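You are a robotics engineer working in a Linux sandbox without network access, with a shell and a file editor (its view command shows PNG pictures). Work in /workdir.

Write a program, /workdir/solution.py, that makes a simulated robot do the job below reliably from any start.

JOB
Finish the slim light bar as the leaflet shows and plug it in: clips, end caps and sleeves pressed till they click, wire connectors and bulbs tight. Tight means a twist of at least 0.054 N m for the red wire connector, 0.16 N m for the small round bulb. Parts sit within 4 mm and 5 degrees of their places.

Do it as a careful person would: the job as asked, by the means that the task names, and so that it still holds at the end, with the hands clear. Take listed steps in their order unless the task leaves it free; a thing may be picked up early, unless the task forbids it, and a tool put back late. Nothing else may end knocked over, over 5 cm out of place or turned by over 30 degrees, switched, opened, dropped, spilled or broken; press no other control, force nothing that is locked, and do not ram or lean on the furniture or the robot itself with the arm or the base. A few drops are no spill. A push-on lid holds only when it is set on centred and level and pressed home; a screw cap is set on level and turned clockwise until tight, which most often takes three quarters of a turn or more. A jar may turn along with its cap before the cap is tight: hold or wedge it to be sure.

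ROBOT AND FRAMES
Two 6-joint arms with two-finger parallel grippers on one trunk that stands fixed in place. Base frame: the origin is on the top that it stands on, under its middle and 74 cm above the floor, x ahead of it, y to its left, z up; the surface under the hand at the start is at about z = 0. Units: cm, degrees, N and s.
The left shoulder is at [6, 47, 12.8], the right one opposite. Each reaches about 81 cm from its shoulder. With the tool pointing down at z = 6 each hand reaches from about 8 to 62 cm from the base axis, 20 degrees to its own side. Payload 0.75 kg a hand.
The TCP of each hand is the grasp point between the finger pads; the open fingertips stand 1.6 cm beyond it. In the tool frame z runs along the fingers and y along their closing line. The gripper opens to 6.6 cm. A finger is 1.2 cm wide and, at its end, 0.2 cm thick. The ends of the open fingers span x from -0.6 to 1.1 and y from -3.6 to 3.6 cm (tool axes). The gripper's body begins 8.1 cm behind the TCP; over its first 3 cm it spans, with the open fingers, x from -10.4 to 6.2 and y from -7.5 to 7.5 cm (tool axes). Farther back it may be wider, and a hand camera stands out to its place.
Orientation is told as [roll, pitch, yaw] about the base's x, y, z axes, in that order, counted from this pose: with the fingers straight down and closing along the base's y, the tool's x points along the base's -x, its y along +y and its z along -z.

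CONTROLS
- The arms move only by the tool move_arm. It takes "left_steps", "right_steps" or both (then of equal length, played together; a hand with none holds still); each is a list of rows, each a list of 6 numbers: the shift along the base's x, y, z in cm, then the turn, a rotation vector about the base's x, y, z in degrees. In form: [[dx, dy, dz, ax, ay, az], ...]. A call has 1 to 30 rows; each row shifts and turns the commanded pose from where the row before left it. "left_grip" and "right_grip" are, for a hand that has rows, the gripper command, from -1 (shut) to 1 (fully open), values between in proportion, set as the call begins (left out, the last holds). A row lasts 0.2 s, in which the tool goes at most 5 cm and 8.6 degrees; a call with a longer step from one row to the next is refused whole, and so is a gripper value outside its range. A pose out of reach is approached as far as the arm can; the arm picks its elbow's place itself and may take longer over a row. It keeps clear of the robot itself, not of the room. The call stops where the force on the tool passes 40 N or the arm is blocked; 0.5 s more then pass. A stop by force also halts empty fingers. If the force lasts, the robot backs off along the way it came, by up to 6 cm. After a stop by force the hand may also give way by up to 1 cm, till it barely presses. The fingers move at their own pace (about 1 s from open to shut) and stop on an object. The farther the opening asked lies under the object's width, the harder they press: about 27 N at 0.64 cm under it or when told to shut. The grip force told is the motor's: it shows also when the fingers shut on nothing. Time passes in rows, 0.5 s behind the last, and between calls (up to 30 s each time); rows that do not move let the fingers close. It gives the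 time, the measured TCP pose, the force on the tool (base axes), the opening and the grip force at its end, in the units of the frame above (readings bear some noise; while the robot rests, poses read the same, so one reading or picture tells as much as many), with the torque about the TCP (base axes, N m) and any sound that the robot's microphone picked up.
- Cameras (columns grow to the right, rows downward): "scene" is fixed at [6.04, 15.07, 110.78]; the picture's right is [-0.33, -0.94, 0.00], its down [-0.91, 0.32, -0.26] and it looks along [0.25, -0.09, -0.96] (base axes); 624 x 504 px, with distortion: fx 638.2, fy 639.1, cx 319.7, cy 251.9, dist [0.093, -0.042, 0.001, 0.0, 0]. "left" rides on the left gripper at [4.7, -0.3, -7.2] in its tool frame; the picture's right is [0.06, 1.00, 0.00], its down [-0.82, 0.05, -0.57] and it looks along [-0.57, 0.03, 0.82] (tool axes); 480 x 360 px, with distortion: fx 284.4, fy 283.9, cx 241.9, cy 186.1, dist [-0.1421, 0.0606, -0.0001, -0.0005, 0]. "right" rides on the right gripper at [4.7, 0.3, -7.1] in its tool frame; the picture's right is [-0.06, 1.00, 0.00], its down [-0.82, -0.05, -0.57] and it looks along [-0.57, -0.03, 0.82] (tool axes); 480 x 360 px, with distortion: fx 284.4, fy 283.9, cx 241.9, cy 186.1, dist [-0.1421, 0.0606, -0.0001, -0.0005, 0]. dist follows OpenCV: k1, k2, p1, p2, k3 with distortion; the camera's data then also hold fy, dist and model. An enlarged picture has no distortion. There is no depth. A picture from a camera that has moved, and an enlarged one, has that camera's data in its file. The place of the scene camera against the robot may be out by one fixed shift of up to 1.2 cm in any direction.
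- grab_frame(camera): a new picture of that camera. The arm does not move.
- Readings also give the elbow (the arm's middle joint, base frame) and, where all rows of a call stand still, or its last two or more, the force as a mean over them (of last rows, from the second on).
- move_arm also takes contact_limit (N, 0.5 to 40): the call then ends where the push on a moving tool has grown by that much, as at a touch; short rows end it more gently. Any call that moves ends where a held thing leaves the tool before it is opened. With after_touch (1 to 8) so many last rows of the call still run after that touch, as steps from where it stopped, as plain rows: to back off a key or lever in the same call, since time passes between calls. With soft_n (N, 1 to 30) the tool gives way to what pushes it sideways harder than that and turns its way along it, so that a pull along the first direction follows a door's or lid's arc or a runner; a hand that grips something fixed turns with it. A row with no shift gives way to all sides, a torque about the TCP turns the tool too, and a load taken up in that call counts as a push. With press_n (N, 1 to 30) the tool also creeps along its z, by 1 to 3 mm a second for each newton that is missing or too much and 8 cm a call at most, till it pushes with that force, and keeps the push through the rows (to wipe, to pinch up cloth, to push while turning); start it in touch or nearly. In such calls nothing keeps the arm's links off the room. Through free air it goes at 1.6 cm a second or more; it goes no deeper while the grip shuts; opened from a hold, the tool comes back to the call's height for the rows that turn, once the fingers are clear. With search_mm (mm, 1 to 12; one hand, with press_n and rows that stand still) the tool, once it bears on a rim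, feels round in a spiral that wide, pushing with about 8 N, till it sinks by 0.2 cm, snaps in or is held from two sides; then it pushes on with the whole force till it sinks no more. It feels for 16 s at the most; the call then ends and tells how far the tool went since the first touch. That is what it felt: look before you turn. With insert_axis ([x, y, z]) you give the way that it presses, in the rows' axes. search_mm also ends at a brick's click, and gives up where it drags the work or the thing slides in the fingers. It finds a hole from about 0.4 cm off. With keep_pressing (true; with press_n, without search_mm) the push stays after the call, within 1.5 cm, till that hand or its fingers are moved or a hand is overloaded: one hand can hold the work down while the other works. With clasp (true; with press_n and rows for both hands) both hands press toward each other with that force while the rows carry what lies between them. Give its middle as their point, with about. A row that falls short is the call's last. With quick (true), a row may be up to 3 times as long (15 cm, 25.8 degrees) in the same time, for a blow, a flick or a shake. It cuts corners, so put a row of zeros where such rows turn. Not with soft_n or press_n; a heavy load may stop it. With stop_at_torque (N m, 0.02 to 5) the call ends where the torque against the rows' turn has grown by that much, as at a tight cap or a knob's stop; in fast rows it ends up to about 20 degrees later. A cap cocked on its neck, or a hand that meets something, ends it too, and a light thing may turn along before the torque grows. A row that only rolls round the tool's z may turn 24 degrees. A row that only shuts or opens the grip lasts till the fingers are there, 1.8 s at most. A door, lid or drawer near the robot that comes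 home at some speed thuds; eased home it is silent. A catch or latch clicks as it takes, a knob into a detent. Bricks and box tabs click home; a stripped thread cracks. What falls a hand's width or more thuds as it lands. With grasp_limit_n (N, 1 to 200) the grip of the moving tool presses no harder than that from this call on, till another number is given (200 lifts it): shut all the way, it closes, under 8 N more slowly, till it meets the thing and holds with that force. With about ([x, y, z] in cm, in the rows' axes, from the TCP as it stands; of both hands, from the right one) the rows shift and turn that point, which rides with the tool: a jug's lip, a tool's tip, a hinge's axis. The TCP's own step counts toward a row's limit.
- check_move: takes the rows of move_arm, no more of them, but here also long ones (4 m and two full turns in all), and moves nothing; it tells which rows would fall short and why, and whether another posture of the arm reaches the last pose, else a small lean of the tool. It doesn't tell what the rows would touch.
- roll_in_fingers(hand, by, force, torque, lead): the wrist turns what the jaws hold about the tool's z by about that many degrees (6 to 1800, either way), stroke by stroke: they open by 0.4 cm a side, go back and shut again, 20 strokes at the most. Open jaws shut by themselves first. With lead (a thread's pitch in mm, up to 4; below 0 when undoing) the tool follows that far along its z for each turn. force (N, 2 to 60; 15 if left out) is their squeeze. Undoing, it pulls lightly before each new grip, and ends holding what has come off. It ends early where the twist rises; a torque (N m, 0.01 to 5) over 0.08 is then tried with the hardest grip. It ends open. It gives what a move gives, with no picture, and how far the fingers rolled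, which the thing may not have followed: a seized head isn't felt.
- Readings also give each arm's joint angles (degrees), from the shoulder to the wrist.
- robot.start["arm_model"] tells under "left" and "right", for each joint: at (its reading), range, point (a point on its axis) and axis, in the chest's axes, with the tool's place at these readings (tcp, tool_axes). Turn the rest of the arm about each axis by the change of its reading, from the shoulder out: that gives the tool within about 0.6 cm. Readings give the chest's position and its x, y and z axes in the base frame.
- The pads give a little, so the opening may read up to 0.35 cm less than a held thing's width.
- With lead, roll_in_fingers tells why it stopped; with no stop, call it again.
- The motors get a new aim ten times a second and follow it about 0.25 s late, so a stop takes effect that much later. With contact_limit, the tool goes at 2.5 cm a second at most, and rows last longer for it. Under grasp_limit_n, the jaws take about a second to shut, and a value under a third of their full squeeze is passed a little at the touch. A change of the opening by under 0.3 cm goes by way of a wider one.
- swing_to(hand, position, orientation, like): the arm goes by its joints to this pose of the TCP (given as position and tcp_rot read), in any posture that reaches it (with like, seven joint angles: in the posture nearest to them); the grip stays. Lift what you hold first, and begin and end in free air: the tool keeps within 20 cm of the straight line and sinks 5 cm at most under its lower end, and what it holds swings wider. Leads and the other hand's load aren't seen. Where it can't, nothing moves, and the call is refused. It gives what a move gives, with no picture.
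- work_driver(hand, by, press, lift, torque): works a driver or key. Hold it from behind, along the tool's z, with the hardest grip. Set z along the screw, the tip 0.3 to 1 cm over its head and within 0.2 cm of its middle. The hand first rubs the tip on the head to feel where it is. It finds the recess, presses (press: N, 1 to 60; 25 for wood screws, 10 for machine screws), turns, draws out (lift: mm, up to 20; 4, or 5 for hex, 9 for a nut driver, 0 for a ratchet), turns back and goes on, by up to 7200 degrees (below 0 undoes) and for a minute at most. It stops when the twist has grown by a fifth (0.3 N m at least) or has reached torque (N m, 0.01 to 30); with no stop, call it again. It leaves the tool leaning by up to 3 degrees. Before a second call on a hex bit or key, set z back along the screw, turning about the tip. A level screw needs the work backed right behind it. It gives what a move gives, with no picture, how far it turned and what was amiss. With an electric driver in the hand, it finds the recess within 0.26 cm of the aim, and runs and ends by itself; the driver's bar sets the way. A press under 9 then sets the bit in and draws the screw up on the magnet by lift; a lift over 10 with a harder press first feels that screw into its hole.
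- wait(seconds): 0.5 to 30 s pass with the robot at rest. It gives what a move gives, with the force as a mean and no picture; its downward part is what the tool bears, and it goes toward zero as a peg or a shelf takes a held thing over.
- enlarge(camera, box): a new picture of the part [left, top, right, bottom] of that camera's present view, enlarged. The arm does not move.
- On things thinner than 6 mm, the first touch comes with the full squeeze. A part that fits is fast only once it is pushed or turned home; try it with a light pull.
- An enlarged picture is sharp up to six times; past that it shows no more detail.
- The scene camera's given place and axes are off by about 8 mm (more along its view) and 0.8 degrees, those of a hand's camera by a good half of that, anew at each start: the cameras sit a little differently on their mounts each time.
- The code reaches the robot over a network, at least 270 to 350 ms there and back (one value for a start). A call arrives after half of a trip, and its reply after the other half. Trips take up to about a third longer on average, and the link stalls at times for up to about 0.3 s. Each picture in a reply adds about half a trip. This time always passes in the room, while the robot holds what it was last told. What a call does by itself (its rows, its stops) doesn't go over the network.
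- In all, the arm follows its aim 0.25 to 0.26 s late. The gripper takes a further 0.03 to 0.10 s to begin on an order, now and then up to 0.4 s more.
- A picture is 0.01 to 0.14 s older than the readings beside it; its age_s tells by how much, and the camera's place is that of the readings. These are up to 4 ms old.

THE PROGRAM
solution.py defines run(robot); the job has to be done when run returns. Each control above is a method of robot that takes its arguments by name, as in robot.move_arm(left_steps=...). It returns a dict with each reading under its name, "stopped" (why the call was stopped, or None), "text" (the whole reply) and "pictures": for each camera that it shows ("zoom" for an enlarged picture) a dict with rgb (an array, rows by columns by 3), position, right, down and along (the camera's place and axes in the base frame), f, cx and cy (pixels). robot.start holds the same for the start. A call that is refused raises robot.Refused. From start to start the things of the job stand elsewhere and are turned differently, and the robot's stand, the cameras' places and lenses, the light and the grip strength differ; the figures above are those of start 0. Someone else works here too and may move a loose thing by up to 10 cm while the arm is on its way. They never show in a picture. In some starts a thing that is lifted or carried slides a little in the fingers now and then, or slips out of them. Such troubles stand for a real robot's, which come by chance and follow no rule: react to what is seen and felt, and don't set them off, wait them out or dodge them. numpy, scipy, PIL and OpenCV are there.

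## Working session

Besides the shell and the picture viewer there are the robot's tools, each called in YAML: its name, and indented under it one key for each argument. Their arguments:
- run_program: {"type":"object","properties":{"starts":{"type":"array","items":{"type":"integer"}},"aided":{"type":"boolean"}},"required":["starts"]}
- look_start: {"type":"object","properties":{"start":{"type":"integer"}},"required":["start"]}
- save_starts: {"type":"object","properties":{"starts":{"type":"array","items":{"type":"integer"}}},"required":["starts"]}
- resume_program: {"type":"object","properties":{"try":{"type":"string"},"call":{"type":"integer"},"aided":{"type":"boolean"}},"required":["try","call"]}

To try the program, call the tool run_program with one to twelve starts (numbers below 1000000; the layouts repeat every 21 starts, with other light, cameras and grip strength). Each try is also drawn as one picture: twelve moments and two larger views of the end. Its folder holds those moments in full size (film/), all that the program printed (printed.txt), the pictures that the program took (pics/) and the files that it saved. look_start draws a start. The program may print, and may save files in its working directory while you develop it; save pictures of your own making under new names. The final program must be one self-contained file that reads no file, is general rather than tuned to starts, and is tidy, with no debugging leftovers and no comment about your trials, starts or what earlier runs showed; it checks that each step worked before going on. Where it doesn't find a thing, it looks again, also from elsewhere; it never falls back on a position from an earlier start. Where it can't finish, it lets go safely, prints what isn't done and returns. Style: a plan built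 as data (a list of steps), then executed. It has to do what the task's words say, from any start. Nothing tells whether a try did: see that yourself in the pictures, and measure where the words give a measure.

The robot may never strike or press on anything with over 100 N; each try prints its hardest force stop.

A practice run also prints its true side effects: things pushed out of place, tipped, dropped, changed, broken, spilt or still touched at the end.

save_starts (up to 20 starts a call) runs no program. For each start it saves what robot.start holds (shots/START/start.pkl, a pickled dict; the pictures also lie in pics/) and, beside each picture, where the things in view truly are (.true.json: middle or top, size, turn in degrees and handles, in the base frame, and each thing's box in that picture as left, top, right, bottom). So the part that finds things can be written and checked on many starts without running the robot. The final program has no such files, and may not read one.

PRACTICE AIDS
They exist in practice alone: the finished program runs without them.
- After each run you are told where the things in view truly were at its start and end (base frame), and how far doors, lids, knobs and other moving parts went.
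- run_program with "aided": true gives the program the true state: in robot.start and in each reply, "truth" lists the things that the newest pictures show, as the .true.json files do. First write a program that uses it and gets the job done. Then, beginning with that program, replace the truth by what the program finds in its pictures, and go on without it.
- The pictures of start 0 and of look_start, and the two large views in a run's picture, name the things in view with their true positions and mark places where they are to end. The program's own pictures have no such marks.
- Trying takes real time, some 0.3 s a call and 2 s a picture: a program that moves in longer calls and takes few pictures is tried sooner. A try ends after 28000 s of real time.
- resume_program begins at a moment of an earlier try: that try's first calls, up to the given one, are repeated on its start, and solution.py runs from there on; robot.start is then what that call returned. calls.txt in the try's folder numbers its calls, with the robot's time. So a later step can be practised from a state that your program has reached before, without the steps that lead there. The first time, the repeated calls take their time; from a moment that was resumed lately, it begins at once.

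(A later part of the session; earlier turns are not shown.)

```bash
cd /workdir/dev; cat 40_models.py 45_kinds.py 50_arm.py
```

```text
# ---------------------------------------------------------------- the kit and the fingers

# The bar's frame lies on the table under the channel's middle; y runs along it, away from the outlet.
BOARD_TOP, PLINTH_TOP, PLATE_TOP, SEAT_TOP, SOCKET_TOP, OUTLET_TOP = 0.92, 2.09, 2.33, 2.77, 7.9, 5.08
SOCKETS = (17.25, 5.75, -5.75, -17.25)
SEATS = (0.0, -21.21)
WIRES = (11.5, -11.5)
ENDS = (24.15, -24.15)
OUTLET = np.array([0.4, -31.82, OUTLET_TOP])
RINGS = (2.2, 10.5, 18.8, 27.1)


def span(middle, half):
    return middle - half, middle + half


BOARD = [box((-14.46, 15.45), (-39.96, 35.92), (0, BOARD_TOP)),
         *(Round(9.99, y, (BOARD_TOP, 2.29), 1.89) for y in RINGS),
         *(Mark([(9.99, y, 2.29)], 1.36) for y in RINGS)]
FRAME = [box(span(0, 3.38), (-35, 26.18), (BOARD_TOP, PLINTH_TOP)),
         box(span(OUTLET[0], 2.66), span(OUTLET[1], 2.66), (PLINTH_TOP, OUTLET_TOP)),
         rectangle(span(OUTLET[0], 1.8), span(OUTLET[1], 1.8), OUTLET_TOP, 2),
         Mark([OUTLET - 1.085 * X], 0.22, 2),
         *(rectangle(span(OUTLET[0], 0.385), span(OUTLET[1] + y, 0.115), OUTLET_TOP, 2) for y in (-0.635, 0.635)),
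         *(Round(0, y, (PLATE_TOP, SOCKET_TOP), 1.685, weight=2) for y in SOCKETS),
         *(Mark([(0, y, SOCKET_TOP)], 1.48, 2) for y in SOCKETS)]
CHANNEL = [rectangle(span(0, 2.53), span(0, 24.98), PLATE_TOP, 0.5),
           *(box(span(x, 0.05), span(0, 23.05), (PLATE_TOP, 3.05), 0) for x in (-2.53, 2.53)),
           *(Round(x, y, (PLATE_TOP, 3.32), 0.295) for x in (-1.7, 1.7) for y in ENDS),
           *(box(span(x, 0.125), span(y, 1.03), (PLATE_TOP, SEAT_TOP)) for x in (-1.362, 1.362) for y in SEATS),
           *(box(span(x, 0.36), span(y + d, 0.133), (PLATE_TOP, SEAT_TOP))
             for x in (-0.875, 0.875) for y in SEATS for d in (-0.896, 0.896))]

# A finger in the tool's frame, with the gripper shut.
FINGER = np.array([(0.84, 0, 1.55), (0.84, 0.15, 1.55), (-0.15, 0, 1.55), (-0.15, 0.15, 1.55),
                   (1.95, 0.56, -4.1), (1.95, 2.71, -4.1), (-2.2, 0.56, -4.1), (-2.2, 2.71, -4.1)])
PAD_X = 0.3  # the pads' middle lies so far toward the camera
FINGERS = {side: Solid(FINGER * (1, side, 1)) for side in (-1, 1)}
KNUCKLES = {side: box((-3, 2.75), (0.56 * side, 3.6 * side), (-6.5, -4.1), 0) for side in (-1, 1)}


def fingers(gap):
    return [(part[side], pose((0, side * gap / 2, 0))) for side in (-1, 1) for part in (FINGERS, KNUCKLES)]


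def finger_outline(gap):
    """The fingers' edges that stand against the background in the hand's camera."""
    lines = [FINGER[[1, 5]], FINGER[[0, 2, 6]]]
    return placed([Mark((line + (0, gap / 2, 0)) * (1, side, 1)) for line in lines for side in (-1, 1)])


BODY = np.vstack([solid.skin for solid in (box((-3.6, 3.6), (-7.5, 7.5), (-11.1, -8.1)),
                                           box((-10.4, 6.2), (-3.2, 3.2), (-13, -8.1)),
                                           box((3.2, 6.2), (-2.2, 2.2), (-8.1, -6.9)),
                                           box((-4, 4), (-4, 4), (-23, -11)))])
SIGHT = np.linspace((4.7, 0, -7.2), (1.8, 0, -0.5), 10)  # the way from the camera toward the fingertips


@lru_cache(maxsize=50)
def hand_points(gap):
    return np.vstack([BODY] + [carry(frame, solid.skin) for solid, frame in fingers(gap)])


@dataclass(eq=False)
class Kind:
    """A kind of part. Its frame lies in the middle of its foot, with z up when it is fitted."""
    name: str
    count: int
    solids: list
    colour: str
    turns: int  # how many of its turns about z look alike; 0 if it is round
    rests: list  # the turns in which it may lie on the table, the usual one first
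    grips: list  # (turn of the hand from closing along y, point of touch, width there, the touch's z in the tool's frame)

    def __post_init__(self):
        self.model = placed(self.solids)
        self.points = np.vstack([solid.skin for solid in self.solids])
        bodies = [solid for solid in self.solids if isinstance(solid, Solid)]
        self.middle = np.average([body.centre for body in bodies], 0, [body.hull.volume for body in bodies]) * Z
        self.radius = np.linalg.norm(self.points - self.middle, axis=1).max()

    def resting(self, x, y, ground, yaw=0, rest=0):
        rotation = turn_z(yaw) @ turn(self.rests[rest])
        lowest = ((self.points - self.middle) @ rotation[2]).min()
        return pose((x, y, ground - lowest), rotation) @ pose(-self.middle)


UPRIGHT, FLAT, ON_END, ACROSS = (0, 0, 0), (90, 0, 0), (0, 90, 0), (0, 0, 90)
CLIP = Kind("clip", 2, [box(span(0, 1.19), span(0, 0.69), (0.63, 1.9)),
                        *(box((0.41 * side, 1.16 * side), span(0, 0.66), (0, 0.63)) for side in (-1, 1))],
            "yellow", 2, [UPRIGHT, FLAT, ON_END], [(ACROSS, 1.35 * Z, 2.4, 0.95), (UPRIGHT, 1.35 * Z, 1.4, 0.95)])
CONNECTOR = Kind("connector", 2, [Round(0, 0, (0, 0.8), 0.67, 0.66, rims=(True, False)),
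                                  Round(0, 0, (0.8, 2.22), 0.68, 0.465, weight=0.4, rims=(False, False)),
                                  Round(0, 0, (2.22, 2.4), 0.42, 0.338, rims=(False, True))],
                 "red", 0, [UPRIGHT, (95, 0, 0)], [(UPRIGHT, 0.9 * Z, 1.3, 0.9)])
CAP = Kind("end cap", 2, [box(span(0, 2.89), span(0, 0.79), (1.5, 3.6)), box(span(0, 0.5), span(0, 0.79), (0.73, 1.5)),
                          *(box((0.5 * side, 2.89 * side), span(0, 0.79), (0, 1.5)) for side in (-1, 1))],
           "grey", 2, [UPRIGHT, FLAT],
           [(UPRIGHT, 2.4 * Z, 1.6, 0.3), (ACROSS, 2.4 * Z, 5.8, 0.3), (FLAT, (1.1, 0, 1.8), 3.6, 0.9)])
COVER = Kind("cover", 1, [box(span(0, 2.9), span(0, 23.19), (0, 3.6)), *(Mark([(0, y, 3.601)], 1.88, 2) for y in SOCKETS)],
             "brass", 2, [UPRIGHT], [(ACROSS, 2.3 * Z, 5.8, 0.3)])
SLEEVE = Kind("sleeve", 4, [Tube(0, 0, (0, 2.19), 2.475)], "yellow", 0, [UPRIGHT], [(UPRIGHT, 1.3 * Z, 4.95, 0.7)])
BULB = Kind("bulb", 4, [Ball((0, 0, 5.31), 2.58), Round(0, 0, (0.24, 2.14), 1.255, rims=(True, False)),
                        Round(0, 0, (2.14, 3.4), 1.21, 1.74), Round(0, 0, (0, 0.24), 0.5, weight=0)],
            "grey", 0, [UPRIGHT, (78, 0, 0)], [(UPRIGHT, 5.31 * Z, 5.16, 0.3)])
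PLUG = Kind("plug", 1, [box(span(0, 0.75), span(0, 1.21), (1.6, 1.78)), box(span(0, 0.64), span(0, 1.12), (1.78, 3.38)),
                        box(span(0, 0.54), span(0, 0.8), (3.38, 4.92)),
                        *(box(span(0, 0.29), span(y, 0.07), (0, 1.6)) for y in (-0.637, 0.637))],
            "grey", 2, [ON_END], [(UPRIGHT, 2.65 * Z, 2.24, 1.0)])
KINDS = (COVER, BULB, SLEEVE, PLUG, CAP, CLIP, CONNECTOR)  # the big ones hide the small ones, so they are sought first

# The leaflet leans back from its lower edge, on a stand.
LEAFLET = placed([Solid([(x + d, y, z) for d in (0, 0.1) for y in (-21, 21) for x, z in ((0, 0.1), (14.7, 25.8))])])
LEAFLET_ROOM = [box((x, 26), span(0, 21.2), (0, min(1.76 * (x + 1.5), 26)), 0) for x in np.arange(0, 15, 1.5)]


# ---------------------------------------------------------------- an arm: kinematics, calibration, moves

class Trouble(Exception):
    """A step did not go as planned."""


class Linkage:
    """Joints: swivel, shoulder, elbow, forearm roll, wrist pitch, wrist roll."""
    LOWER = np.array([-170, -95, 17, -165, 8, -168])
    UPPER = np.array([170, 67, 170, 165, 123, 168])
    CRANK = 11.31  # the upper arm's line leads the shoulder's angle by this much

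    def __init__(self, model, chest):
        points = np.array(model["point"], float) + chest
        self.shoulder = points[1]
        self.upper, self.fore = length(points[3] - points[1]), length(points[5] - points[3])
        self.hand = length(np.add(model["tcp"], chest) - points[5])

    def chain(self, q):
        """Elbow, wrist and the tool's pose."""
        swivel = turn_z(q[0])
        elbow = self.shoulder + swivel @ turn_y(q[1] + self.CRANK)[:, 2] * self.upper
        forearm = swivel @ turn_y(q[1] + q[2])
        wrist = elbow + forearm[:, 2] * self.fore
        axes = forearm @ turn_z(q[3]) @ turn_y(q[4]) @ turn_z(q[5])
        return elbow, wrist, pose(wrist + axes[:, 2] * self.hand, axes)

    def tool(self, q):
        return self.chain(q)[2]

    def joints(self, tool):
        """The elbow-up posture; a pose out of reach gives the straight arm."""
        way = tool[:3, 3] - self.hand * tool[:3, 2] - self.shoulder
        cosine = (way @ way - self.upper ** 2 - self.fore ** 2) / (2 * self.upper * self.fore)
        bend = math.acos(np.clip(cosine, -1, 1))
        lean = math.atan2(length(way[:2]), way[2]) - math.atan2(self.fore * math.sin(bend),
                                                                 self.upper + self.fore * math.cos(bend))
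        m = (turn_z(heading(way)) @ turn_y(math.degrees(lean + bend))).T @ tool[:3, :3]
        return np.array([heading(way), math.degrees(lean) - self.CRANK, math.degrees(bend) + self.CRANK,
                         heading(m[:, 2]), angle_between(m[:, 2], Z), heading((-m[2, 0], m[2, 1]))])

    def slopes(self, q):
        tool = self.tool(q)
        return np.column_stack([step_to(self.tool(q + step), tool) * 1e3 for step in np.eye(6) * 1e-3])

    def allows(self, q, spare=0):
        return bool(np.all(q > self.LOWER + spare) and np.all(q < self.UPPER - spare))


def read_pose(reply, side):
    axes = Rotation.from_euler("xyz", reply[side + "_tcp_rot"], degrees=True).as_matrix() @ DOWN
    return pose(reply[side + "_position"], axes)


class Calibration:
    """Where the hand truly is in the bar's frame, learnt from pictures of the bar and the fingers.

    The unknowns are the joints' offsets, the camera's mount, the base's pose and the sag of two joints.
    """
    SPREAD = np.r_[0.6, 0.6, 0.7, 2, 2, 2, 0.45, 0.45, 0.45, 0.4, 0.4, 0.4, 2, 2, 0.2, 0.25, 0.25, 1, 0.3, 0.3]
    local = np.eye(4)  # what the last picture added to that; it holds near where that was taken

    def __init__(self, linkage, mount, base):
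        self.linkage, self.told_mount, self.rough_base = linkage, mount, base
        self.x = np.zeros(len(self.SPREAD))
        self.covariance = np.diag(self.SPREAD ** 2)
        self.records = []

    def offsets(self, q, x):
        sag = np.sin(np.radians([q[1] + q[2], q[1] + q[2] + q[4]]))
        return x[:6] + (0, 0, x[18] * sag[0], 0, x[19] * sag[1], 0)

    def base(self, x=None):
        return self.local @ self.rough_base @ motion((self.x if x is None else x)[12:18])

    def mount(self, x=None):
        return self.told_mount @ motion((self.x if x is None else x)[6:12])

    def tool(self, q, x=None):
        x = self.x if x is None else x
        return self.base(x) @ self.linkage.tool(q + self.offsets(q, x))

    def camera(self, q, x=None):
        """The camera's pose at these joint readings; with none, its pose in the tool's frame."""
        return self.mount(x) if q is None else self.tool(q, x) @ self.mount(x)

    def joints(self, tool):
        q = self.linkage.joints(inverse(self.base()) @ tool)
        return q - self.offsets(q - self.x[:6], self.x)

    def slopes(self, q):
        back = inverse(self.camera(q))
        return np.column_stack([six_of(back @ self.camera(q, self.x + step)) * 1e3
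                                for step in np.eye(len(self.x)) * 1e-3])

    def doubt(self, q, floor=(0.05, 0.15)):
        """A basis for what the camera's pose may be off by, as a motion of the bar's frame."""
        slopes = self.slopes(q)
        spread = slopes @ self.covariance @ slopes.T + np.diag(np.repeat(floor, 3) ** 2)
        return adjoint(self.camera(q)) @ np.linalg.cholesky(spread)

    def learn(self, q, fit):
        """Takes in a fit that was made from the camera pose which this calibration gave."""
        camera = inverse(fit.frame) @ self.camera(q)
        information = adjoint(camera).T @ fit.information @ adjoint(camera)
        floor = np.diag(np.repeat((0.015, 0.05), 3) ** 2)
        self.local = np.eye(4)
        spread = 2 * np.linalg.inv(information + 1e-4 * np.eye(6)) + floor
        self.records.append([q, camera, np.linalg.inv(np.linalg.cholesky(spread)), None])
        for _ in range(3):
            normal, pull = np.diag(self.SPREAD ** -2.0), -self.x / self.SPREAD ** 2
            for record in self.records:
                q, camera, scale, slopes = record
                if slopes is None or len(self.records) < 8:
                    slopes = record[3] = scale @ self.slopes(q)
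                miss = scale @ six_of(inverse(self.camera(q)) @ camera)
                trust = 1 / (1 + miss @ miss / 20)
                normal, pull = normal + trust * slopes.T @ slopes, pull + trust * slopes.T @ miss
            self.covariance = np.linalg.inv(normal)
            self.x = self.x + self.covariance @ pull

    def anchor(self, q, fit):
        """Learns from a fit of the bar, and goes wholly by it from now on."""
        camera = inverse(fit.frame) @ self.camera(q)
        self.learn(q, fit)
        self.local = camera @ inverse(self.camera(q))


class Arm:
    """Moves one arm by its joints.

    The joints are soft and rub, so each comes to rest short of its command. That is fed forward, and
    what is still missed corrects the estimate of the commanded pose, which the robot does not tell.
    """
    OPEN = 6.6
    STROKE = 150  # the wrist rolls this far to either side
    FRICTION = 0.055  # N m that it takes to roll the empty hand
    GIVE = np.array([0.3, 0.43, 0.21, 2.0, 1.2, 2.0])  # degrees that each joint yields to 1 N m
    LEARNING = np.array([0.6, 0.6, 0.6, 0.4, 0.4, 0.4])

    def __init__(self, robot, side):
        self.robot, self.side = robot, side
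        self.sign = 1 if side == "left" else -1
        self.linkage = Linkage(robot.start["arm_model"][side], np.array(robot.start["chest position"]))
        self.told_mount = inverse(read_pose(robot.start, side)) @ Picture(robot.start["pictures"][side]).told
        self.calibration = None
        self.tints = None
        self.part, self.hold = None, None  # what the fingers hold, and its pose in the tool's frame
        self.clearness = 0  # how well the last picture showed that
        self.taken = None  # the tool's pose when it was gripped
        self.clicked = False
        self.take(robot.start)
        self.find_aim()

    def take(self, reply):
        self.q = self.linkage.joints(read_pose(reply, self.side))
        self.gap = reply[self.side + "_finger_gap"]
        self.force = np.array(reply.get(self.side + "_mean force", reply[self.side + "_force"]))
        self.reply = self.listen(reply)

    def listen(self, reply):
        for sound in re.findall("snap|click|pop", str(reply.get("heard"))):
            self.clicked = sound != "pop"
        return reply

    @property
    def tool(self):
        return self.calibration.tool(self.q)

    @property
    def held(self):
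        return self.tool @ self.hold

    def joints(self, tool):
        return self.calibration.joints(tool)

    def sag(self, q):
        """How far the joints' commands lie from their readings to bear the arm's weight."""
        angles = np.radians([q[1] + Linkage.CRANK, q[1] + q[2], q[3], q[4]])
        (upper, fore, roll, pitch), (_, fore_up, roll_up, pitch_up) = np.sin(angles), np.cos(angles)
        return np.array([0, -1.1 * upper - 0.68 * fore, -0.34 * fore, 2 * fore * roll * pitch,
                         -fore_up * pitch - fore * roll_up * pitch_up, 0])

    def play(self, q):
        """How far friction keeps each joint behind its command."""
        return np.array([0.13, 0.76 + 0.63 * math.sin(math.radians(q[1] + Linkage.CRANK)), 0.39, 0.1, 0.17, 0.22])

    def strain(self, q, force, at=0):
        """How far the joints yield when the hand pushes with this force, so far back from the TCP."""
        slopes = self.linkage.slopes(q)
        lever = slopes[:3] + np.cross(np.radians(slopes[3:].T), -at * self.linkage.tool(q)[:3, 2]).T
        return self.GIVE * np.degrees(force @ lever) / 100

    def find_aim(self):
        """Reckons the commanded pose from the motors' load."""
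        self.aim = self.linkage.tool(self.q + self.sag(self.q) + self.strain(self.q, -self.force, self.linkage.hand))

    def send(self, rows, gap=None, **options):
        if gap is not None:
            options[self.side + "_grip"] = float(np.clip(2 * gap / self.OPEN - 1, -1, 1))
        self.take(self.robot.move_arm(**{self.side + "_steps": np.array(rows, float).tolist()}, **options))
        if self.reply["stopped"]:
            self.find_aim()
            raise Trouble("the arm was stopped: " + self.reply["stopped"])

    def command(self, aims, **options):
        """Sends these joint commands, one to a row where they lie near enough."""
        rows, pace = [], 3 if options.get("quick") else 1
        for q in aims:
            aim = self.linkage.tool(q)
            row = step_to(aim, self.aim)
            count = math.ceil(max(length(row[:3]) / 4.9, length(row[3:]) / 8.5 / pace, 1))
            rows += [row / count] * count
            self.aim = aim
        for first in range(0, len(rows), 30):
            self.send(rows[first:first + 30], **options)

    def leading(self, path):
        """The joint commands for a path of joint readings, after one that takes up the play."""
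        aims, run = [], np.zeros(6)
        for before, q in zip([self.q, *path], path):
            run = np.where((q - before) * run >= 0, run + q - before, q - before)
            lead = self.sag(q) + np.clip(run / 0.03, -1, 1) * self.play(q)
            aims += [q + lead] if aims else [before + lead, q + lead]
        return aims

    def follow(self, path, **options):
        """Goes through these joint readings. At the end the joints are unloaded, so that they do not creep on."""
        aims, end = self.leading(path), path[-1]
        self.command(aims + aims[-1:] * 2 + [end + self.sag(end)], **options)
        miss = step_to(self.linkage.tool(end + self.LEARNING * np.clip(self.q - end, -1, 1)), self.linkage.tool(end))
        self.aim = turned(shifted(self.aim, miss[:3]), miss[3:])
        LOG("   follow", step_to(self.tool, self.calibration.tool(end)) if self.calibration else "", self.force)

    def push(self, tool, force):
        """Sinks toward a pose, pushes down there with a force, and lets up."""
        end = self.joints(tool)
        aims = self.leading(self.line(tool, 0.25))
        pushing = aims[-1] + self.strain(end, -force * Z)
        aims += list(np.linspace(aims[-1], pushing, 2 + int(force / 4))[1:]) + [pushing] * 2
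        with suppress(Trouble):  # friction counts toward the force limit, so a firm push may end in a stop
            self.command(aims + [end + self.sag(end)])

    def roll(self, tool, end, force=0, quick=False):
        """Turns the wrist to this reading with the hand at this pose, pushing down with a force."""
        q = self.joints(tool)
        q = q + self.sag(q) + self.strain(q, -force * Z)
        angles = np.linspace(self.q[5], end, math.ceil(abs(end - self.q[5]) / (24 if quick else 8.4)) + 1)
        self.command([np.r_[q[:5], angle] for angle in angles], quick=quick)

    def twist(self):
        """The torque against a clockwise turn, with the wrist's own friction in it."""
        return -np.array(self.reply[self.side + "_ft_torque"]) @ self.linkage.tool(self.q)[:3, 2]

    def line(self, tool, step=1.5, start=None):
        """Joint readings along a straight line, from the present pose unless another is given."""
        start = self.tool if start is None else start
        way = step_to(tool, start)
        count = math.ceil(max(length(way[:3]) / step, length(way[3:]) / 8, 1))
        return [self.joints(turned(shifted(start, way[:3] * k / count), way[3:] * k / count))
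                for k in range(1, count + 1)]

    def grip(self, gap, **options):
        self.send([np.zeros(6)], gap, **options)

    def look(self):
        """A picture from the hand's camera."""
        picture = Picture(self.listen(self.robot.grab_frame(camera=self.side))["pictures"][self.side])
        picture.q, picture.tints = self.q, self.tints
        if self.calibration:
            picture.camera = self.calibration.camera(self.q)
            picture.screens = moved(fingers(self.gap) + self.load(), inverse(self.calibration.mount()))
        return picture

    def load(self):
        """A model of what the fingers hold, in the tool's frame."""
        return moved(self.part.kind.model, self.hold) if self.part else []

    def points(self):
        points = hand_points(round(self.gap, 1))
        return np.vstack([points, carry(self.hold, self.part.kind.points)]) if self.part else points
```

```bash
cd /workdir/dev; cat 55_bar.py 60_table.py 65_grasp.py 68_plan.py; cat devrun.py full.py
```

```text
# ---------------------------------------------------------------- finding the bar

def from_above(picture, image, grid, height):
    """The image as it lies on a surface over this grid of (x, y), and where the picture shows that surface."""
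    points = carry(inverse(picture.camera), np.dstack([grid, np.broadcast_to(height, grid.shape[:2])]))
    pixels = picture.project(points)
    return sampled(image, pixels), picture.shows(points) & (sampled(picture.clear(), pixels) > 0.5)


def surface_tints(pictures):
    """The chroma of the wood and of the board in the pictures of one camera."""
    grid = np.dstack(np.meshgrid(np.arange(-28.0, 17), np.arange(-44.0, 45), indexing="ij"))
    on_board = np.all((grid > BOARD[0].corners.min(0)[:2]) & (grid < BOARD[0].corners.max(0)[:2]), -1)
    views = [from_above(picture, picture.chroma(), grid, BOARD_TOP * on_board) for picture in pictures]
    return [np.median(np.vstack([chroma[seen & where] for chroma, seen in views]), 0)
            for where in (~on_board, on_board & (grid[..., 0] > 4))]


def rough_bar(pictures):
    """The bar's frame in the robot's base: where its board covers the most blue."""
    xs, ys = np.arange(0.0, 75), np.arange(-65.0, 65)
    total, count = 0, 0
    for picture in pictures:
        blue = (picture.smooth[..., 2] - picture.smooth[..., 0]) / (picture.smooth.sum(2) + 30)
        blue, seen = from_above(picture, blue, np.dstack(np.meshgrid(xs, ys, indexing="ij")), BOARD_TOP)
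        total, count = total + blue * seen, count + seen
    blue = total / np.maximum(count, 1)
    low, high = np.percentile(blue[count > 0], (25, 92))
    blue = np.clip((blue - low) / (high - low) - 0.4, -0.4, 0.6) * (count > 0)
    grid = np.dstack(np.meshgrid(np.arange(-30.0, 31), np.arange(-50.0, 51), indexing="ij"))
    best = []
    for yaw in range(-10, 11):
        own = grid @ turn_z(yaw)[:2, :2]
        inside = np.all((own > BOARD[0].corners.min(0)[:2]) & (own < BOARD[0].corners.max(0)[:2]), -1)
        score = cv2.filter2D(blue, -1, inside / inside.sum(), borderType=cv2.BORDER_CONSTANT)
        i, j = np.unravel_index(score.argmax(), score.shape)
        best.append((score[i, j] - 0.0005 * yaw ** 2, xs[i], ys[j], yaw))
    _, x, y, yaw = max(best)
    return pose((x, y, 0), turn_z(yaw))


# ---------------------------------------------------------------- what stands on the table

@dataclass(eq=False)
class Part:
    kind: Kind
    frame: np.ndarray
    trust: float  # how well its last picture bore it out, from 0 to 1
    state: str = "loose"  # or "held", "fitted", "lost"

    @property
    def middle(self):
        return carry(self.frame, self.kind.middle)

    @property
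    def model(self):
        return moved(self.kind.model, self.frame)


def disc(radius):
    return cv2.getStructuringElement(cv2.MORPH_ELLIPSE, (2 * round(radius) + 1,) * 2)


class Relief:
    """The height of things on the table, and the same widened by some margins."""
    CELL, CORNER, SHAPE = 0.2, np.array([-60, -80]), (600, 800)

    def __init__(self, model):
        self.maps = {0: np.zeros(self.SHAPE, np.float32)}
        bodies = [carry(frame, solid.corners) for solid, frame in model if isinstance(solid, Solid)]
        for corners in sorted(bodies, key=lambda corners: corners[:, 2].max()):
            cells = ((corners[:, 1::-1] - self.CORNER[::-1]) / self.CELL).round().astype(np.int32)
            cv2.fillConvexPoly(self.maps[0], cv2.convexHull(cells), float(corners[:, 2].max()))

    def height(self, points, margin=0):
        if margin not in self.maps:
            self.maps[margin] = cv2.dilate(self.maps[0], disc(margin / self.CELL))
        cells = np.clip(((points[..., :2] - self.CORNER) / self.CELL).round().astype(int), 0, np.subtract(self.SHAPE, 1))
        return self.maps[margin][cells[..., 0], cells[..., 1]]

    def headroom(self, points, margin=0):
        return float((points[..., 2] - self.height(points, margin)).min())


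class Table:
    """All that is known to stand on the table, in the bar's frame."""
    CELL = 0.4

    def __init__(self, base, shoulders):
        self.base = base  # the robot's base
        feet = [Round(x, y, z, radius, weight=0) for x, y, _ in shoulders for z, radius in (((0, 2.5), 11.5), ((0, 16), 8.5))]
        self.robot = placed(feet + [Round(0, 0, (0, 8), 6, weight=0), Round(0, 0, (0, 90), 3, weight=0)], base)
        self.leaflet = []
        self.parts = []
        self.floors = Relief(placed([BOARD[0], FRAME[0]]))
        xs, ys = np.arange(-4, 76, self.CELL), np.arange(-62, 62, self.CELL)
        self.grid = np.dstack(np.meshgrid(xs, ys, indexing="ij")) + base[:2, 3]
        self.ground = self.floors.height(self.grid)
        self.clutter = np.zeros(self.ground.shape, bool)

    def of(self, kind, state):
        return [part for part in self.parts if part.kind is kind and part.state == state]

    def missing(self, kind):
        return kind.count - sum(part.kind is kind for part in self.parts)

    def things(self, without=()):
        """A model of everything but the bar and its board."""
        parts = [part for part in self.parts if part.state != "held" and part not in without]
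        return self.robot + self.leaflet + [item for part in parts for item in part.model]

    def model(self, without=()):
        return placed(BOARD + FRAME + CHANNEL) + self.things(without)

    def find_leaflet(self, pictures):
        sights = [(picture, picture.camera) for picture in pictures]
        fits = [fit_model(sights, LEAFLET, pose((19, y, 0)), np.diag([1.2, 2.5, 0.01, 0.01, 0.3, 2]), count=1)
                for y in range(-16, 17, 8)]
        self.leaflet = placed(LEAFLET_ROOM, max(fits, key=lambda fit: fit.quality).frame)

    def vote(self, pictures, colour, level, others=()):
        """For each cell of the table, how far the pictures agree on this colour at this height over it."""
        total, weight = 0, 0.25
        for picture in pictures:
            free = ~picture.covered(others, inverse(picture.camera), 1)
            found, seen = from_above(picture, np.dstack([picture.colour(colour), free]), self.grid, self.ground + level)
            near = seen * found[..., 1] * 15 / np.linalg.norm(self.grid - picture.camera[:2, 3], axis=2).clip(15)
            total, weight = total + near * found[..., 0], weight + near
        return np.float32(total / weight)

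    def find_clutter(self, pictures):
        """Big patches that are not bare table: a cloth, the floor beyond the edge."""
        covered = np.uint8((self.vote(pictures, "bare", 0) < 0.2) & (self.ground == 0))
        self.clutter = cv2.dilate(cv2.erode(covered, disc(4.5 / self.CELL)), disc(5.5 / self.CELL)) > 0

    def likely_spots(self, kind, pictures, others, count):
        """Where the pictures agree on a patch of the part's colour and size, as (x, y, yaw)."""
        share = self.vote(pictures, kind.colour, carry(kind.resting(0, 0, 0), kind.middle)[2], others) * ~self.clutter
        half = np.array({COVER: (2.9, 23.2), BULB: (2.3, 2.3), SLEEVE: (2.9, 2.9), CAP: (1.6, 1.6)}.get(kind, (0.8, 0.8)))
        reach = np.arange(-round((half.max() + 3) / self.CELL), round((half.max() + 3) / self.CELL) + 1) * self.CELL
        around = np.dstack(np.meshgrid(reach, reach, indexing="ij"))
        yaws = np.arange(-90, 90, 3) if kind is COVER else [0]
        scores = []
        for yaw in yaws:
            outside = ((np.abs(around @ turn_z(yaw)[:2, :2]) - half).max(2) if kind is COVER
                       else np.linalg.norm(around, axis=2) - half[0])
            inner = (outside <= 0) & (outside > (-1.1 if kind is SLEEVE else -9))
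            rim = (outside > 1) & (outside < 2.5) | (outside < -1.7) & (kind is SLEEVE)
            scores.append(cv2.filter2D(share, -1, inner / inner.sum() - rim / rim.sum(), borderType=cv2.BORDER_CONSTANT))
        score, yaw = np.max(scores, 0), np.take(yaws, np.argmax(scores, 0))
        spots = []
        while len(spots) < count and score.max() > 0.05:
            best = np.unravel_index(score.argmax(), score.shape)
            spots.append((*self.grid[best], yaw[best]))
            score[np.linalg.norm(self.grid - self.grid[best], axis=2) < half[0] + 1.6] = 0
        return spots

    def leeway(self, kind, frame, shift, spin):
        """A basis for how a part may lie off this resting pose: more if it lies across an edge."""
        points = carry(frame, kind.points)
        foot = points[points[:, 2] < points[:, 2].min() + 1]
        step = self.floors.height(foot, 0.4).max() > self.floors.height(foot).min()
        lying = kind.turns == 0 and frame[2, 2] < 0.7
        tilt = 9 if step else 5 if lying else 0.6
        tilts = (min(tilt, 1.5), tilt) if kind is COVER else (tilt, tilt)
        spread = np.diag([shift, shift, 0.3 if step else 0.07, *tilts, spin if kind.turns or lying else 0.01])
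        return adjoint(inverse(frame) @ pose(carry(frame, kind.middle))) @ spread

    def judge(self, kind, pictures, others, guess, shift=0.4, spin=8):
        """Fits a part near the guess. Gives it with how far it is to be believed."""
        place = carry(guess, kind.middle)
        others = [(solid, frame) for solid, frame in others
                  if length(carry(frame, solid.centre) - place) < (solid.radius or 0) + kind.radius + 12]
        fit = fit_model([(picture, picture.camera) for picture in pictures], kind.model, guess,
                        self.leeway(kind, guess, shift, spin), others, count=1)
        inside, spill, area = 0, 0, 5
        for picture in pictures:
            in_camera = inverse(picture.camera)
            free = (picture.clear() > 0) & ~picture.covered(others, in_camera, 1)
            around = round(1.5 * picture.focus[0] / length(picture.camera[:3, 3] - place))
            own, near, far = (picture.covered(kind.model, in_camera @ fit.frame, margin) & free for margin in (0, 2, around))
            colour = picture.colour(kind.colour)
            inside, spill, area = inside + colour[own].sum(), spill + colour[far & ~near].sum(), area + own.sum()
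        match = min(inside / area / (0.3 if kind is SLEEVE else 0.6), 1) ** 0.5 * (1 - min(0.7 * spill / area, 0.5))
        return Part(kind, fit.frame, fit.quality * match * fit.support / (fit.support + 3) - 0.003 * fit.strain ** 2)

    def identify(self, kind, pictures, others, spot):
        """The best fit of a part near this spot, over all its ways to lie."""
        place = np.array([*spot[:2], float(self.floors.height(np.array(spot[:2])))])
        pictures = sorted((p for p in pictures if p.sees(place + kind.middle, others) or kind is COVER),
                          key=lambda p: length(p.camera[:3, 3] - place))[:6 if kind is COVER else 3]
        parts = []
        for rest, rotation in enumerate(kind.rests):
            upright = turn(rotation)[2, 2] ** 2 > 0.9
            yaws = [spot[2]] if kind is COVER else [0] if upright and not kind.turns else range(0, 180 if upright else 360, 20)
            guesses = [slide(pictures, kind, kind.resting(*place, yaw, rest)) for yaw in yaws]
            for _, guess in sorted(guesses, key=lambda item: -item[0])[:2 if upright else 3]:
                parts.append(self.judge(kind, pictures, others, guess, spin=2 if kind is COVER else 8))
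                parts[-1].trust -= 0.02 if rest else 0
        self.last_all = parts
        return max(parts, key=lambda part: part.trust)

    def find(self, kind, pictures):
        """Adds the parts of this kind that are not known yet, as far as the pictures show them."""
        wanted = self.missing(kind)
        others, found = self.model()[1:], []
        for spot in self.likely_spots(kind, pictures, others, wanted + 4):
            if sum(part.trust > 0.55 for part in found) < wanted:
                part = self.identify(kind, pictures, others, spot)
                if all(length(part.middle - other.middle) > min(kind.radius, 3) for other in found):
                    found.append(part)
        found.sort(key=lambda part: -part.trust)
        self.last = found
        self.parts += [part for part in found[:wanted] if part.trust > 0.4]


def slide(pictures, kind, guess):
    """Slides a part over the table to where its outline best meets the edges: the score and that pose."""
    steps = np.linspace(-1, 1, 11) * np.clip(0.6 * kind.radius, 0.8, 2.5)
    shifts = np.array(list(product(steps, steps)))
    score = np.zeros(len(shifts))
    for picture in pictures:
        in_camera = inverse(picture.camera) @ guess
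        outline = Outline(picture, kind.model, in_camera, spacing=3)
        if len(outline.points):
            pixels, normals, rates = outline.linearised(in_camera, np.r_[guess[:2, :3].T, np.zeros((3, 2))])
            blur = int(np.clip(0.7 * np.abs(rates).max() * (steps[1] - steps[0]), 1, 5))
            found = sampled(picture.directions(blur), pixels + np.einsum("nik,hk->hni", rates, shifts))
            doubled = np.c_[normals[:, 0] ** 2 - normals[:, 1] ** 2, 2 * normals.prod(1)]
            score += np.einsum("hnk,nk,n->h", found, doubled, outline.weights) / (outline.weights.sum() + 10)
    return score.max(), shifted(guess, (*shifts[score.argmax()], 0))


# ---------------------------------------------------------------- choosing grasps and ways

def backed(tool, distance):
    return tool @ pose((0, 0, -distance))


def within_reach(arm, tool, bend=30):
    """The pose, drawn toward the shoulder as far as the arm needs to reach it with its elbow bent."""
    inward = unit((carry(arm.calibration.base(), arm.linkage.shoulder) - tool[:3, 3]) * (1, 1, 0))
    for _ in range(60):
        if arm.joints(tool)[2] > bend:
            break
        tool = shifted(tool, 0.5 * inward)
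    return tool


@dataclass(eq=False)
class Grasp:
    frame: np.ndarray  # the tool's pose in the part's frame
    width: float
    cost: float = 0

    @property
    def opening(self):
        return round(min(self.width + 1.2, Arm.OPEN), 1)


@lru_cache
def grasps(kind):
    """All ways to hold a part, the best first: leaning about the closing line, and less deep near the table."""
    found = []
    for rank, (way, touch, width, depth) in enumerate(kind.grips):
        for lean, back in product(range(-120, 121, 5), np.linspace(0, 1.35 - depth, 4)):
            frame = pose(touch, turn(way) @ turn_y(lean) @ DOWN) @ pose((-PAD_X, 0, -depth - back))
            found.append(Grasp(frame, width, 0.5 * rank + abs(lean) / 8 + 3 * back))
    return sorted(found, key=lambda grasp: grasp.cost)


def spins(kind, frame):
    """The poses of a part that look like this one."""
    return [frame @ pose(rotation=turn_z(yaw)) for yaw in range(0, 360, 360 // (kind.turns or 24))]


def effort(arm, relief, tool, gap, rise):
    """How awkward a pose is for the hand, which must also be able to rise from it; inf if it won't do."""
    tilt, roll = angle_between(tool[:3, 2], -Z), abs(math.degrees(math.asin(tool[2, 1])))
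    if tilt > 65 or roll > 30:
        return math.inf
    cost = (tilt / 40) ** 2 + (roll / 10) ** 2
    for pose_, weight in ((tool, 1), (shifted(tool, rise * Z), 0.3)):
        q = arm.joints(pose_)
        if not arm.linkage.allows(q, 3):
            return math.inf
        cost += weight * ((max(55 - q[2], 0) / 12) ** 2 + abs(q[5]) / 300 + max(q[2] - 150, 0) / 10)
    points = carry(tool, hand_points(gap))
    cost += 6 * (relief.headroom(carry(tool, SIGHT), 0.3) < 0)
    for margin, penalty in ((1.2, 0), (0.6, 0.5), (0.3, 2), (0, 8)):
        if relief.headroom(points, margin) > 0.1:
            return cost + penalty
    return math.inf


class Stop:
    """Poses that will all do for a part, with room for the hand to rise from them."""

    def __init__(self, relief, frames, rise=3):
        self.relief, self.frames, self.rise = relief, frames, rise
        self.known = {}

    def easiest(self, arm, grasp):
        """The pose that the hand holds most easily: (effort, pose)."""
        if (arm, grasp) not in self.known:
            efforts = [effort(arm, self.relief, frame @ grasp.frame, grasp.opening, self.rise) for frame in self.frames]
            self.known[arm, grasp] = min(efforts), self.frames[np.argmin(efforts)]
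        return self.known[arm, grasp]


@dataclass
class Carry:
    """One arm takes a part from one pose to another, and the carry after it takes it on from there."""
    cost: float  # of the whole way on
    arm: Arm = None
    grasp: Grasp = None
    start: np.ndarray = None
    end: np.ndarray = None
    after: "Carry" = None


def best_carry(arms, kind, start, onward, limit=60):
    """The cheapest way from a stop by one of the others, each given with the carry that leads on from it."""
    best = Carry(limit)
    for grasp, arm, (stop, after) in product(grasps(kind), arms, onward):
        cost = grasp.cost + (after.cost + 4 if after else 0)
        if cost < best.cost:
            taking, first = start.easiest(arm, grasp)
            if cost + taking < best.cost:
                giving, last = stop.easiest(arm, grasp)
                if cost + taking + giving < best.cost:
                    best = Carry(cost + taking + giving, arm, grasp, first, last, after)
    return best


def eased(start, end, linkage):
    """Joint readings from one posture to another, gathering and losing speed gently."""
    distance = length(linkage.tool(end)[:3, 3] - linkage.tool(start)[:3, 3])
    count = int(max(np.abs(end - start).max() / 5.2, distance / 3)) + 2
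    return [start + (end - start) * (0.5 - 0.5 * math.cos(math.pi * k / count)) for k in range(1, count + 1)]


def way_to(arm, relief, goal):
    """Joint readings that take the hand to the goal, rising as far as the things between need."""
    start, points, best = arm.tool, arm.points(), (-math.inf, None)
    low = min(start[2, 3], goal[2, 3])
    for height in [-math.inf, *np.arange(low + 2, low + 24, 2)]:
        a, b = (end if height <= end[2, 3] else within_reach(arm, shifted(end, (height - end[2, 3]) * Z))
                for end in (start, goal))
        middle = eased(arm.joints(a), arm.joints(b), arm.linkage)
        ends = [arm.line(a, 2.5) if a is not start else [], arm.line(goal, 2.5, b) if b is not goal else []]
        room = min([relief.headroom(carry(arm.calibration.tool(q), points), 2) - 1.5 for q in middle]
                   + [relief.headroom(carry(arm.calibration.tool(q), points), 0.3) + 0.5 for q in ends[0][1:] + ends[1]])
        best = max(best, (room, ends[0] + middle + ends[1]), key=lambda item: item[0])
        if room > 0:
            break
    return best[1]


# ---------------------------------------------------------------- the plan

@dataclass(frozen=True)
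class Thread:
    pitch: float
    run: float  # degrees that it takes, about, to screw it down
    squeeze: float  # the grip for turning; it slips before the thread can come to harm
    torque: float  # N m that count as tight


@dataclass(frozen=True)
class Step:
    kind: Kind
    place: tuple  # where the part's foot is once it has been pushed home
    entry: float  # how far over that place it first meets the bar
    pushes: tuple  # the forces that are tried in turn whenever it does not go on
    clicks: bool = False
    thread: Thread = None


FIRM, LIGHT = (0, 4, 9, 14, 18, 24), (0, 3, 6)
PLAN = [*(Step(CLIP, (0, y, PLATE_TOP), 0.45, FIRM, clicks=True) for y in SEATS),
        *(Step(CONNECTOR, (0, y, 3.4), 0.85, LIGHT, thread=Thread(0.2, 735, 20, 0.054)) for y in WIRES),
        *(Step(CAP, (0, y, PLATE_TOP), 1.0, FIRM, clicks=True) for y in ENDS),
        Step(COVER, (0, 0, PLINTH_TOP), SOCKET_TOP - PLINTH_TOP, LIGHT),
        *(Step(SLEEVE, (0, y, 5.7), 2.2, FIRM, clicks=True) for y in SOCKETS),
        *(Step(BULB, (0, y, 6.2), 1.7, LIGHT, thread=Thread(0.36, 715, 9, 0.16)) for y in SOCKETS[::-1]),
        Step(PLUG, tuple(OUTLET - 1.6 * Z), 1.6, FIRM, clicks=True)]


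# ---- development harness
import pickle, time, os, copy, io, sys
np.set_printoptions(precision=2, suppress=True, linewidth=200)
DEV={}
def LOG(*a):
    r=DEV.get('robot')
    if not r: return print(*a)
    if 'f' not in DEV: DEV['f']=open('log.txt','w')
    print('%d %.0fs'%(r.n,r.t),*a,file=DEV['f'],flush=True)
def TRUTH(w,part,frame):
    r=DEV.get('robot')
    if not r or not r.truth: return ''
    if 'origin' not in DEV:
        p=[t for t in r.start['truth'] if 'plug' in t['name']]
        if not p: return ''
        DEV['origin']=np.array(p[0]['centre'][:2]+[0])+(12.2,31.4,0)
    tt=[t for t in r.truth if part.kind.name in t['name'] and 'centre' in t]
    if not tt: return 'no truth'
    c=carry(frame,(0,0,part.kind.points[:,2].max()/2))+DEV['origin']
    t=min(tt,key=lambda t:length(c-t['centre']))
    return 'true-est %s yaw %.1f/%.1f tilt %.1f/%.1f'%(t['centre']-c,t.get('yaw',0),heading(frame[:,0]),t.get('tilt',0),angle_between(frame[:3,2],Z))
class Logged:
    def __init__(s, robot):
        s._r=robot; s.start=robot.start; s.Refused=robot.Refused; s.n=0; s.t=0; s.truth=robot.start.get('truth'); DEV['robot']=s
    def __getattr__(s, name):
        f=getattr(s._r,name)
        def call(**kw):
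            r=f(**kw); s.n+=1; s.t=r.get('t',s.t)
            if 'truth' in r: s.truth=r['truth']
            if 'calls' not in DEV: DEV['calls']=open('calls.pkl','wb'); pickle.dump(('start',{},{k:v for k,v in s.start.items() if k not in('pictures','text')}),DEV['calls'])
            pickle.dump((name,kw,{k:v for k,v in r.items() if k not in('pictures','text')}),DEV['calls']); DEV['calls'].flush()
            odd={k:v for k,v in r.items() if not k.startswith(('left','right','chest')) and k not in('t','text','pictures','truth','taken') and v is not None}
            odd={k:v for k,v in odd.items() if not k.startswith(('stops so','stopped in'))}
            if odd: LOG('      >>',name,odd)
            return r
        return call
SHARED={k.name:k for k in KINDS}
class P(pickle.Pickler):
    def persistent_id(s,o):
        if isinstance(o,Kind): return o.name
        if isinstance(o,Logged): return 'robot'
        if isinstance(o,type) and o.__name__ in globals() and globals()[o.__name__] is o: return 'class '+o.__name__
class U(pickle.Unpickler):
    def persistent_load(s,i): return DEV.get('robot') if i=='robot' else globals()[i[6:]] if i.startswith('class ') else SHARED[i]
def checkpoint(w,name):
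    r=DEV['robot']
    with open('cp_%s.pkl'%name,'wb') as f: P(f).dump((w,r.n,DEV.get('origin')))
    LOG('checkpoint',name,'call',r.n)
def restore(path):
    w,n,o=U(open(path,'rb')).load(); r=DEV.get('robot')
    if o is not None: DEV['origin']=o
    if r:
        r.n=n
        for a in w.arms:
            if a.side+'_position' in r.start: a.take(r.start)
    return w
def PARTS(w):
    return ''.join('\n      %s %s %.2f %s'%(p.kind.name,p.middle,p.trust,TRUTH(w,p,p.frame)) for p in w.table.parts)
def SHOW(tag,pic,model,T,others=()):
    r=DEV.get('robot')
    if not r: return
    k=2 if tag=='bar' else 3; im=(255*(pic.rgb/255)**0.75).astype(np.uint8); im=cv2.resize(im,None,fx=k,fy=k,interpolation=cv2.INTER_CUBIC)
    o=Outline(pic,model,T,others,spacing=3); px=pic.project(carry(T,o.points))
    for u,v in px: cv2.circle(im,(int(((u+.5)*k-.5)*16),int(((v+.5)*k-.5)*16)),14,(0,255,0),-1,cv2.LINE_AA,4)
    if len(px):
        c=(px.min(0)+px.max(0))/2*k; h=max((px.max(0)-px.min(0)).max()*k/2+50,150); a=np.maximum(c-(h*1.33,h),0).astype(int); b=(c+(h*1.33,h)).astype(int); im=im[a[1]:b[1],a[0]:b[0]]
    os.makedirs('ov',exist_ok=True); cv2.imwrite('ov/%03d_%s.jpg'%(r.n,tag),im[...,::-1],[1,92])
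def say(r):
    return ' | '.join(l for l in r['text'].split('\n') if not l.startswith(('left_','right_','chest','t:','left joints','right joints')))
def near(name,y):
    return min([x for x in DEV['robot'].truth if name in x['name'] and 'centre' in x] or [dict(centre=[0,0,0],yaw=0)],key=lambda x:length(np.subtract(x['centre'][:2],(DEV['origin'][0],DEV['origin'][1]+y))))
def ROUTE(c):
    if not c.arm: return 'INF'
    out=[]; tot=c.cost
    while c:
        g=c.grasp.frame; out.append('%s%d%s'%(c.arm.side[0].upper(),angle_between(g[:3,2],-Z)+.5,'' if abs(g[2,0])<.01 else 'u' if g[2,0]>0 else 'd')); c=c.after
    return '%s(%.0f)'%('+'.join(out),tot)
def run(robot, resume=None):
    robot=Logged(robot); t0=time.time(); done=0; fails=0
    if RESUME: w=restore('/workdir/runs/%s/cp_%d.pkl'%RESUME[:2]); done=RESUME[1]
    else: w=Worker(robot); w.survey()
    for k,step in list(enumerate(PLAN))[done:RESUME[2] if RESUME else 99]:
        checkpoint(w,str(k)); LOG('STEP',k,step.kind.name,np.array(step.place),'real %.0f'%(time.time()-t0))
        try: w.perform(step)
        except Trouble as e:
            print('not done',k,e); fails+=1
            if fails>1: break
    for arm in w.arms: w.park(arm)
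    LOG('END real %.0f'%(time.time()-t0))
```

```bash
cd /workdir/runs; grep -n -E "sight|TROUBLE|seek|route|gripped" 036_start4/log.txt | awk -F: '{print $2 $3 $4}' | awk '$1>=850' | cut -c1-220; echo; grep -E "sight|TROUBLE|seek|route|gripped" 036_start9/log.txt | awk '$1>=236 && $1<=300' | cut -c1-220; cat ../dev/sh.py
```

```text
852 1845s route plug [-12.14 -31.89   1.67] R30u(11)
856 1861s    sight 0.51 [-0.    0.26  0.02  0.1   0.04  0.24] true-est [-0.05 -0.28  0.01] yaw -180.0/-73.5 tilt 90.0/90.1
858 1864s    sight 0.49 [ 0.05  0.06  0.01  0.09  0.02 -1.23] true-est [-0.05 -0.34  0.  ] yaw -180.0/-75.8 tilt 90.0/90.2
861 1874s    gripped 0.01 25.7 [-1.09 -5.83  4.07  3.68  4.18  0.05]
861 1874s TROUBLE the fingers missed the plug
872 1893s seek there [-12.15 -31.56   1.69] 0.0
872 1893s seek near [(array([-4.23, 29.57,  1.65]), np.float64(0.31)), (array([-11.38,  34.99,   0.83]), np.float64(0.29)), (array([-13.33,  29.86,   1.92]), np.float64(0.27))]
900 1972s seek all [(array([-12.15, -31.94,   1.67]), np.float64(0.61))]
900 1972s route plug [-12.15 -31.94   1.67] R30u(11)
903 1976s    sight 0.57 [ 0.09 -0.07 -0.   -0.    0.   -0.63] true-est [-0.1   0.11  0.03] yaw -180.0/104.8 tilt 90.0/90.0
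906 1981s    sight 0.00 [0. 0. 0. 0. 0. 0.] true-est [-0.1   0.11  0.03] yaw -180.0/104.8 tilt 90.0/90.0
906 1981s TROUBLE the plug is not where it was
915 2002s seek there [-12.12 -32.     1.67] 0.6475878084548627
915 2002s route plug [-12.12 -32.     1.67] R30u(11)
918 2010s    sight 0.00 [0. 0. 0. 0. 0. 0.] true-est [-0.07  0.09  0.03] yaw -180.0/67.3 tilt 90.0/89.9
918 2010s TROUBLE the plug is not where it was
927 2027s seek there [-12.12 -31.94   1.65] 0.66983303524593
927 2027s route plug [-12.12 -31.94   1.65] R30u(11)
930 2036s    sight 0.59 [-0.06  0.06  0.    0.   -0.01  1.24] true-est [-0.07 -0.02  0.05] yaw -180.0/14.3 tilt 90.0/89.9
932 2039s    sight 0.60 [ 0.   -0.07 -0.   -0.02  0.   -0.07] true-est [-0.07  0.05  0.05] yaw -180.0/18.0 tilt 90.0/89.9
938 2063s    gripped 0.01 22.8 [ -0.1   -1.38   4.93  -6.37 -13.78  10.14]
938 2063s TROUBLE the fingers missed the plug
947 2085s seek there [-12.1 -31.9   1.6] 0.6046550214570474
947 2085s route plug [-12.1 -31.9   1.6] R30u(11)
950 2096s    sight 0.62 [-0.05  0.16 -0.   -0.15  0.    0.7 ] true-est [-0.08 -0.16  0.1 ] yaw -180.0/49.0 tilt 90.0/89.8
952 2100s    sight 0.63 [-0.    0.1  -0.01 -0.27 -0.05 -0.36] true-est [-0.06 -0.27  0.1 ] yaw -180.0/73.2 tilt 90.0/89.5
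955 2112s    gripped 0.0 25.7 [ -1.62  -1.54   4.63  -5.92 -13.76  10.35]
955 2112s TROUBLE the fingers missed the plug
964 2135s seek there [-12.12 -31.91   1.58] 0.6184466136959021
964 2135s route plug [-12.12 -31.91   1.58] R55u(12)
967 2145s    sight 0.57 [-0.04  0.06 -0.   -0.05 -0.07  1.32] true-est [-0.11 -0.06  0.13] yaw -180.0/94.5 tilt 90.0/89.5
969 2149s    sight 0.58 [ 0.04 -0.04  0.03  0.1   0.02 -2.26] true-est [-0.05 -0.02  0.1 ] yaw -180.0/90.6 tilt 90.0/89.6
972 2162s    gripped 0.0 22.7 [-2.24 -1.6   1.72 -6.6  -5.4  11.06]
972 2162s TROUBLE the fingers missed the plug

238 575s route end cap [ 10.14 -43.49   0.89] R50u(15)
242 590s    sight 0.13 [ 0.11  0.42  0.28 -1.59 13.46  6.58] true-est [-0.27 -0.22 -0.29] yaw 46.0/-38.7 tilt 105.0/94.1
242 590s TROUBLE the end cap is not where it was
251 616s seek there [ 10.07 -43.47   1.1 ] 0.7029041304787316
251 616s route end cap [ 10.07 -43.47   1.1 ] R50u(14)
254 628s    sight -0.02 [ 0.68 -0.34  0.6  13.26 11.72 -5.9 ] true-est [-0.48  0.13 -0.52] yaw 46.0/-49.7 tilt 105.0/103.7
254 628s TROUBLE the end cap is not where it was
263 654s seek there [ 10.03 -43.48   1.22] 0.6942695085820147
263 654s route end cap [ 10.03 -43.48   1.22] R50u(14)
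266 666s    sight -0.02 [ 0.32  0.09  0.8  15.07  4.91 -3.56] true-est [-0.17 -0.27 -0.64] yaw 46.0/-46.4 tilt 105.0/110.3
266 666s TROUBLE the end cap is not where it was
275 692s seek there [ 10.08 -43.45   1.13] 0.7084469327760188
275 692s route end cap [ 10.08 -43.45   1.13] R50u(14)
278 704s    sight -0.01 [ -0.41  -0.05   0.12   4.57 -10.45  -1.04] true-est [ 0.3  -0.01  0.25] yaw 46.0/-45.2 tilt 105.0/115.8
278 704s TROUBLE the end cap is not where it was
287 730s seek there [ 10.08 -43.47   1.16] 0.7069111548572493
287 730s route end cap [ 10.08 -43.47   1.16] R50u(14)
290 742s    sight -0.00 [ 0.19 -0.35 -0.27  0.84  4.81 -3.23] true-est [-0.1   0.3   0.22] yaw 46.0/-47.1 tilt 105.0/101.6
290 742s TROUBLE the end cap is not where it was
299 768s seek there [ 10.07 -43.47   1.14] 0.7007073273573453
299 768s route end cap [ 10.07 -43.47   1.14] R50u(14)
# usage: sh.py run [n|list of picture numbers] : contact sheet of the program's pictures
import sys,glob,cv2,numpy as np,os
from PIL import Image
d='/workdir/runs/'+sys.argv[1]+('/' if '/' in sys.argv[1] else '/pics/')
fs=sorted(glob.glob(d+'*.png')+glob.glob(d+'*.jpg'),key=lambda f:int(os.path.basename(f).split('_')[0]))
a=sys.argv[2:]
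if len(a)==1 and a[0].startswith('-'): fs=fs[int(a[0]):]
elif a: fs=[f for f in fs if str(int(os.path.basename(f).split('_')[0])) in a]
n=len(fs); cols=1 if n==1 else 2 if n<=4 else 3 if n<=9 else 4
sc=min(1500/cols/480,2.2); ims=[]
for f in fs:
    im=np.array(Image.open(f).convert('RGB')); im=(255*(im/255)**0.8).astype(np.uint8); k=min(sc*480/im.shape[1],sc*360/im.shape[0]); im=cv2.resize(im,None,fx=k,fy=k,interpolation=cv2.INTER_CUBIC)
    cv2.putText(im,os.path.basename(f),(4,16),0,0.5,(255,255,0),1,cv2.LINE_AA); ims.append(im)
h=max(i.shape[0] for i in ims);w=max(i.shape[1] for i in ims);W=np.zeros((h*((n+cols-1)//cols),w*cols,3),np.uint8)
for k,i in enumerate(ims): W[k//cols*h:k//cols*h+i.shape[0],k%cols*w:k%cols*w+i.shape[1]]=i
Image.fromarray(W).save('/workdir/pics/a.png')
```

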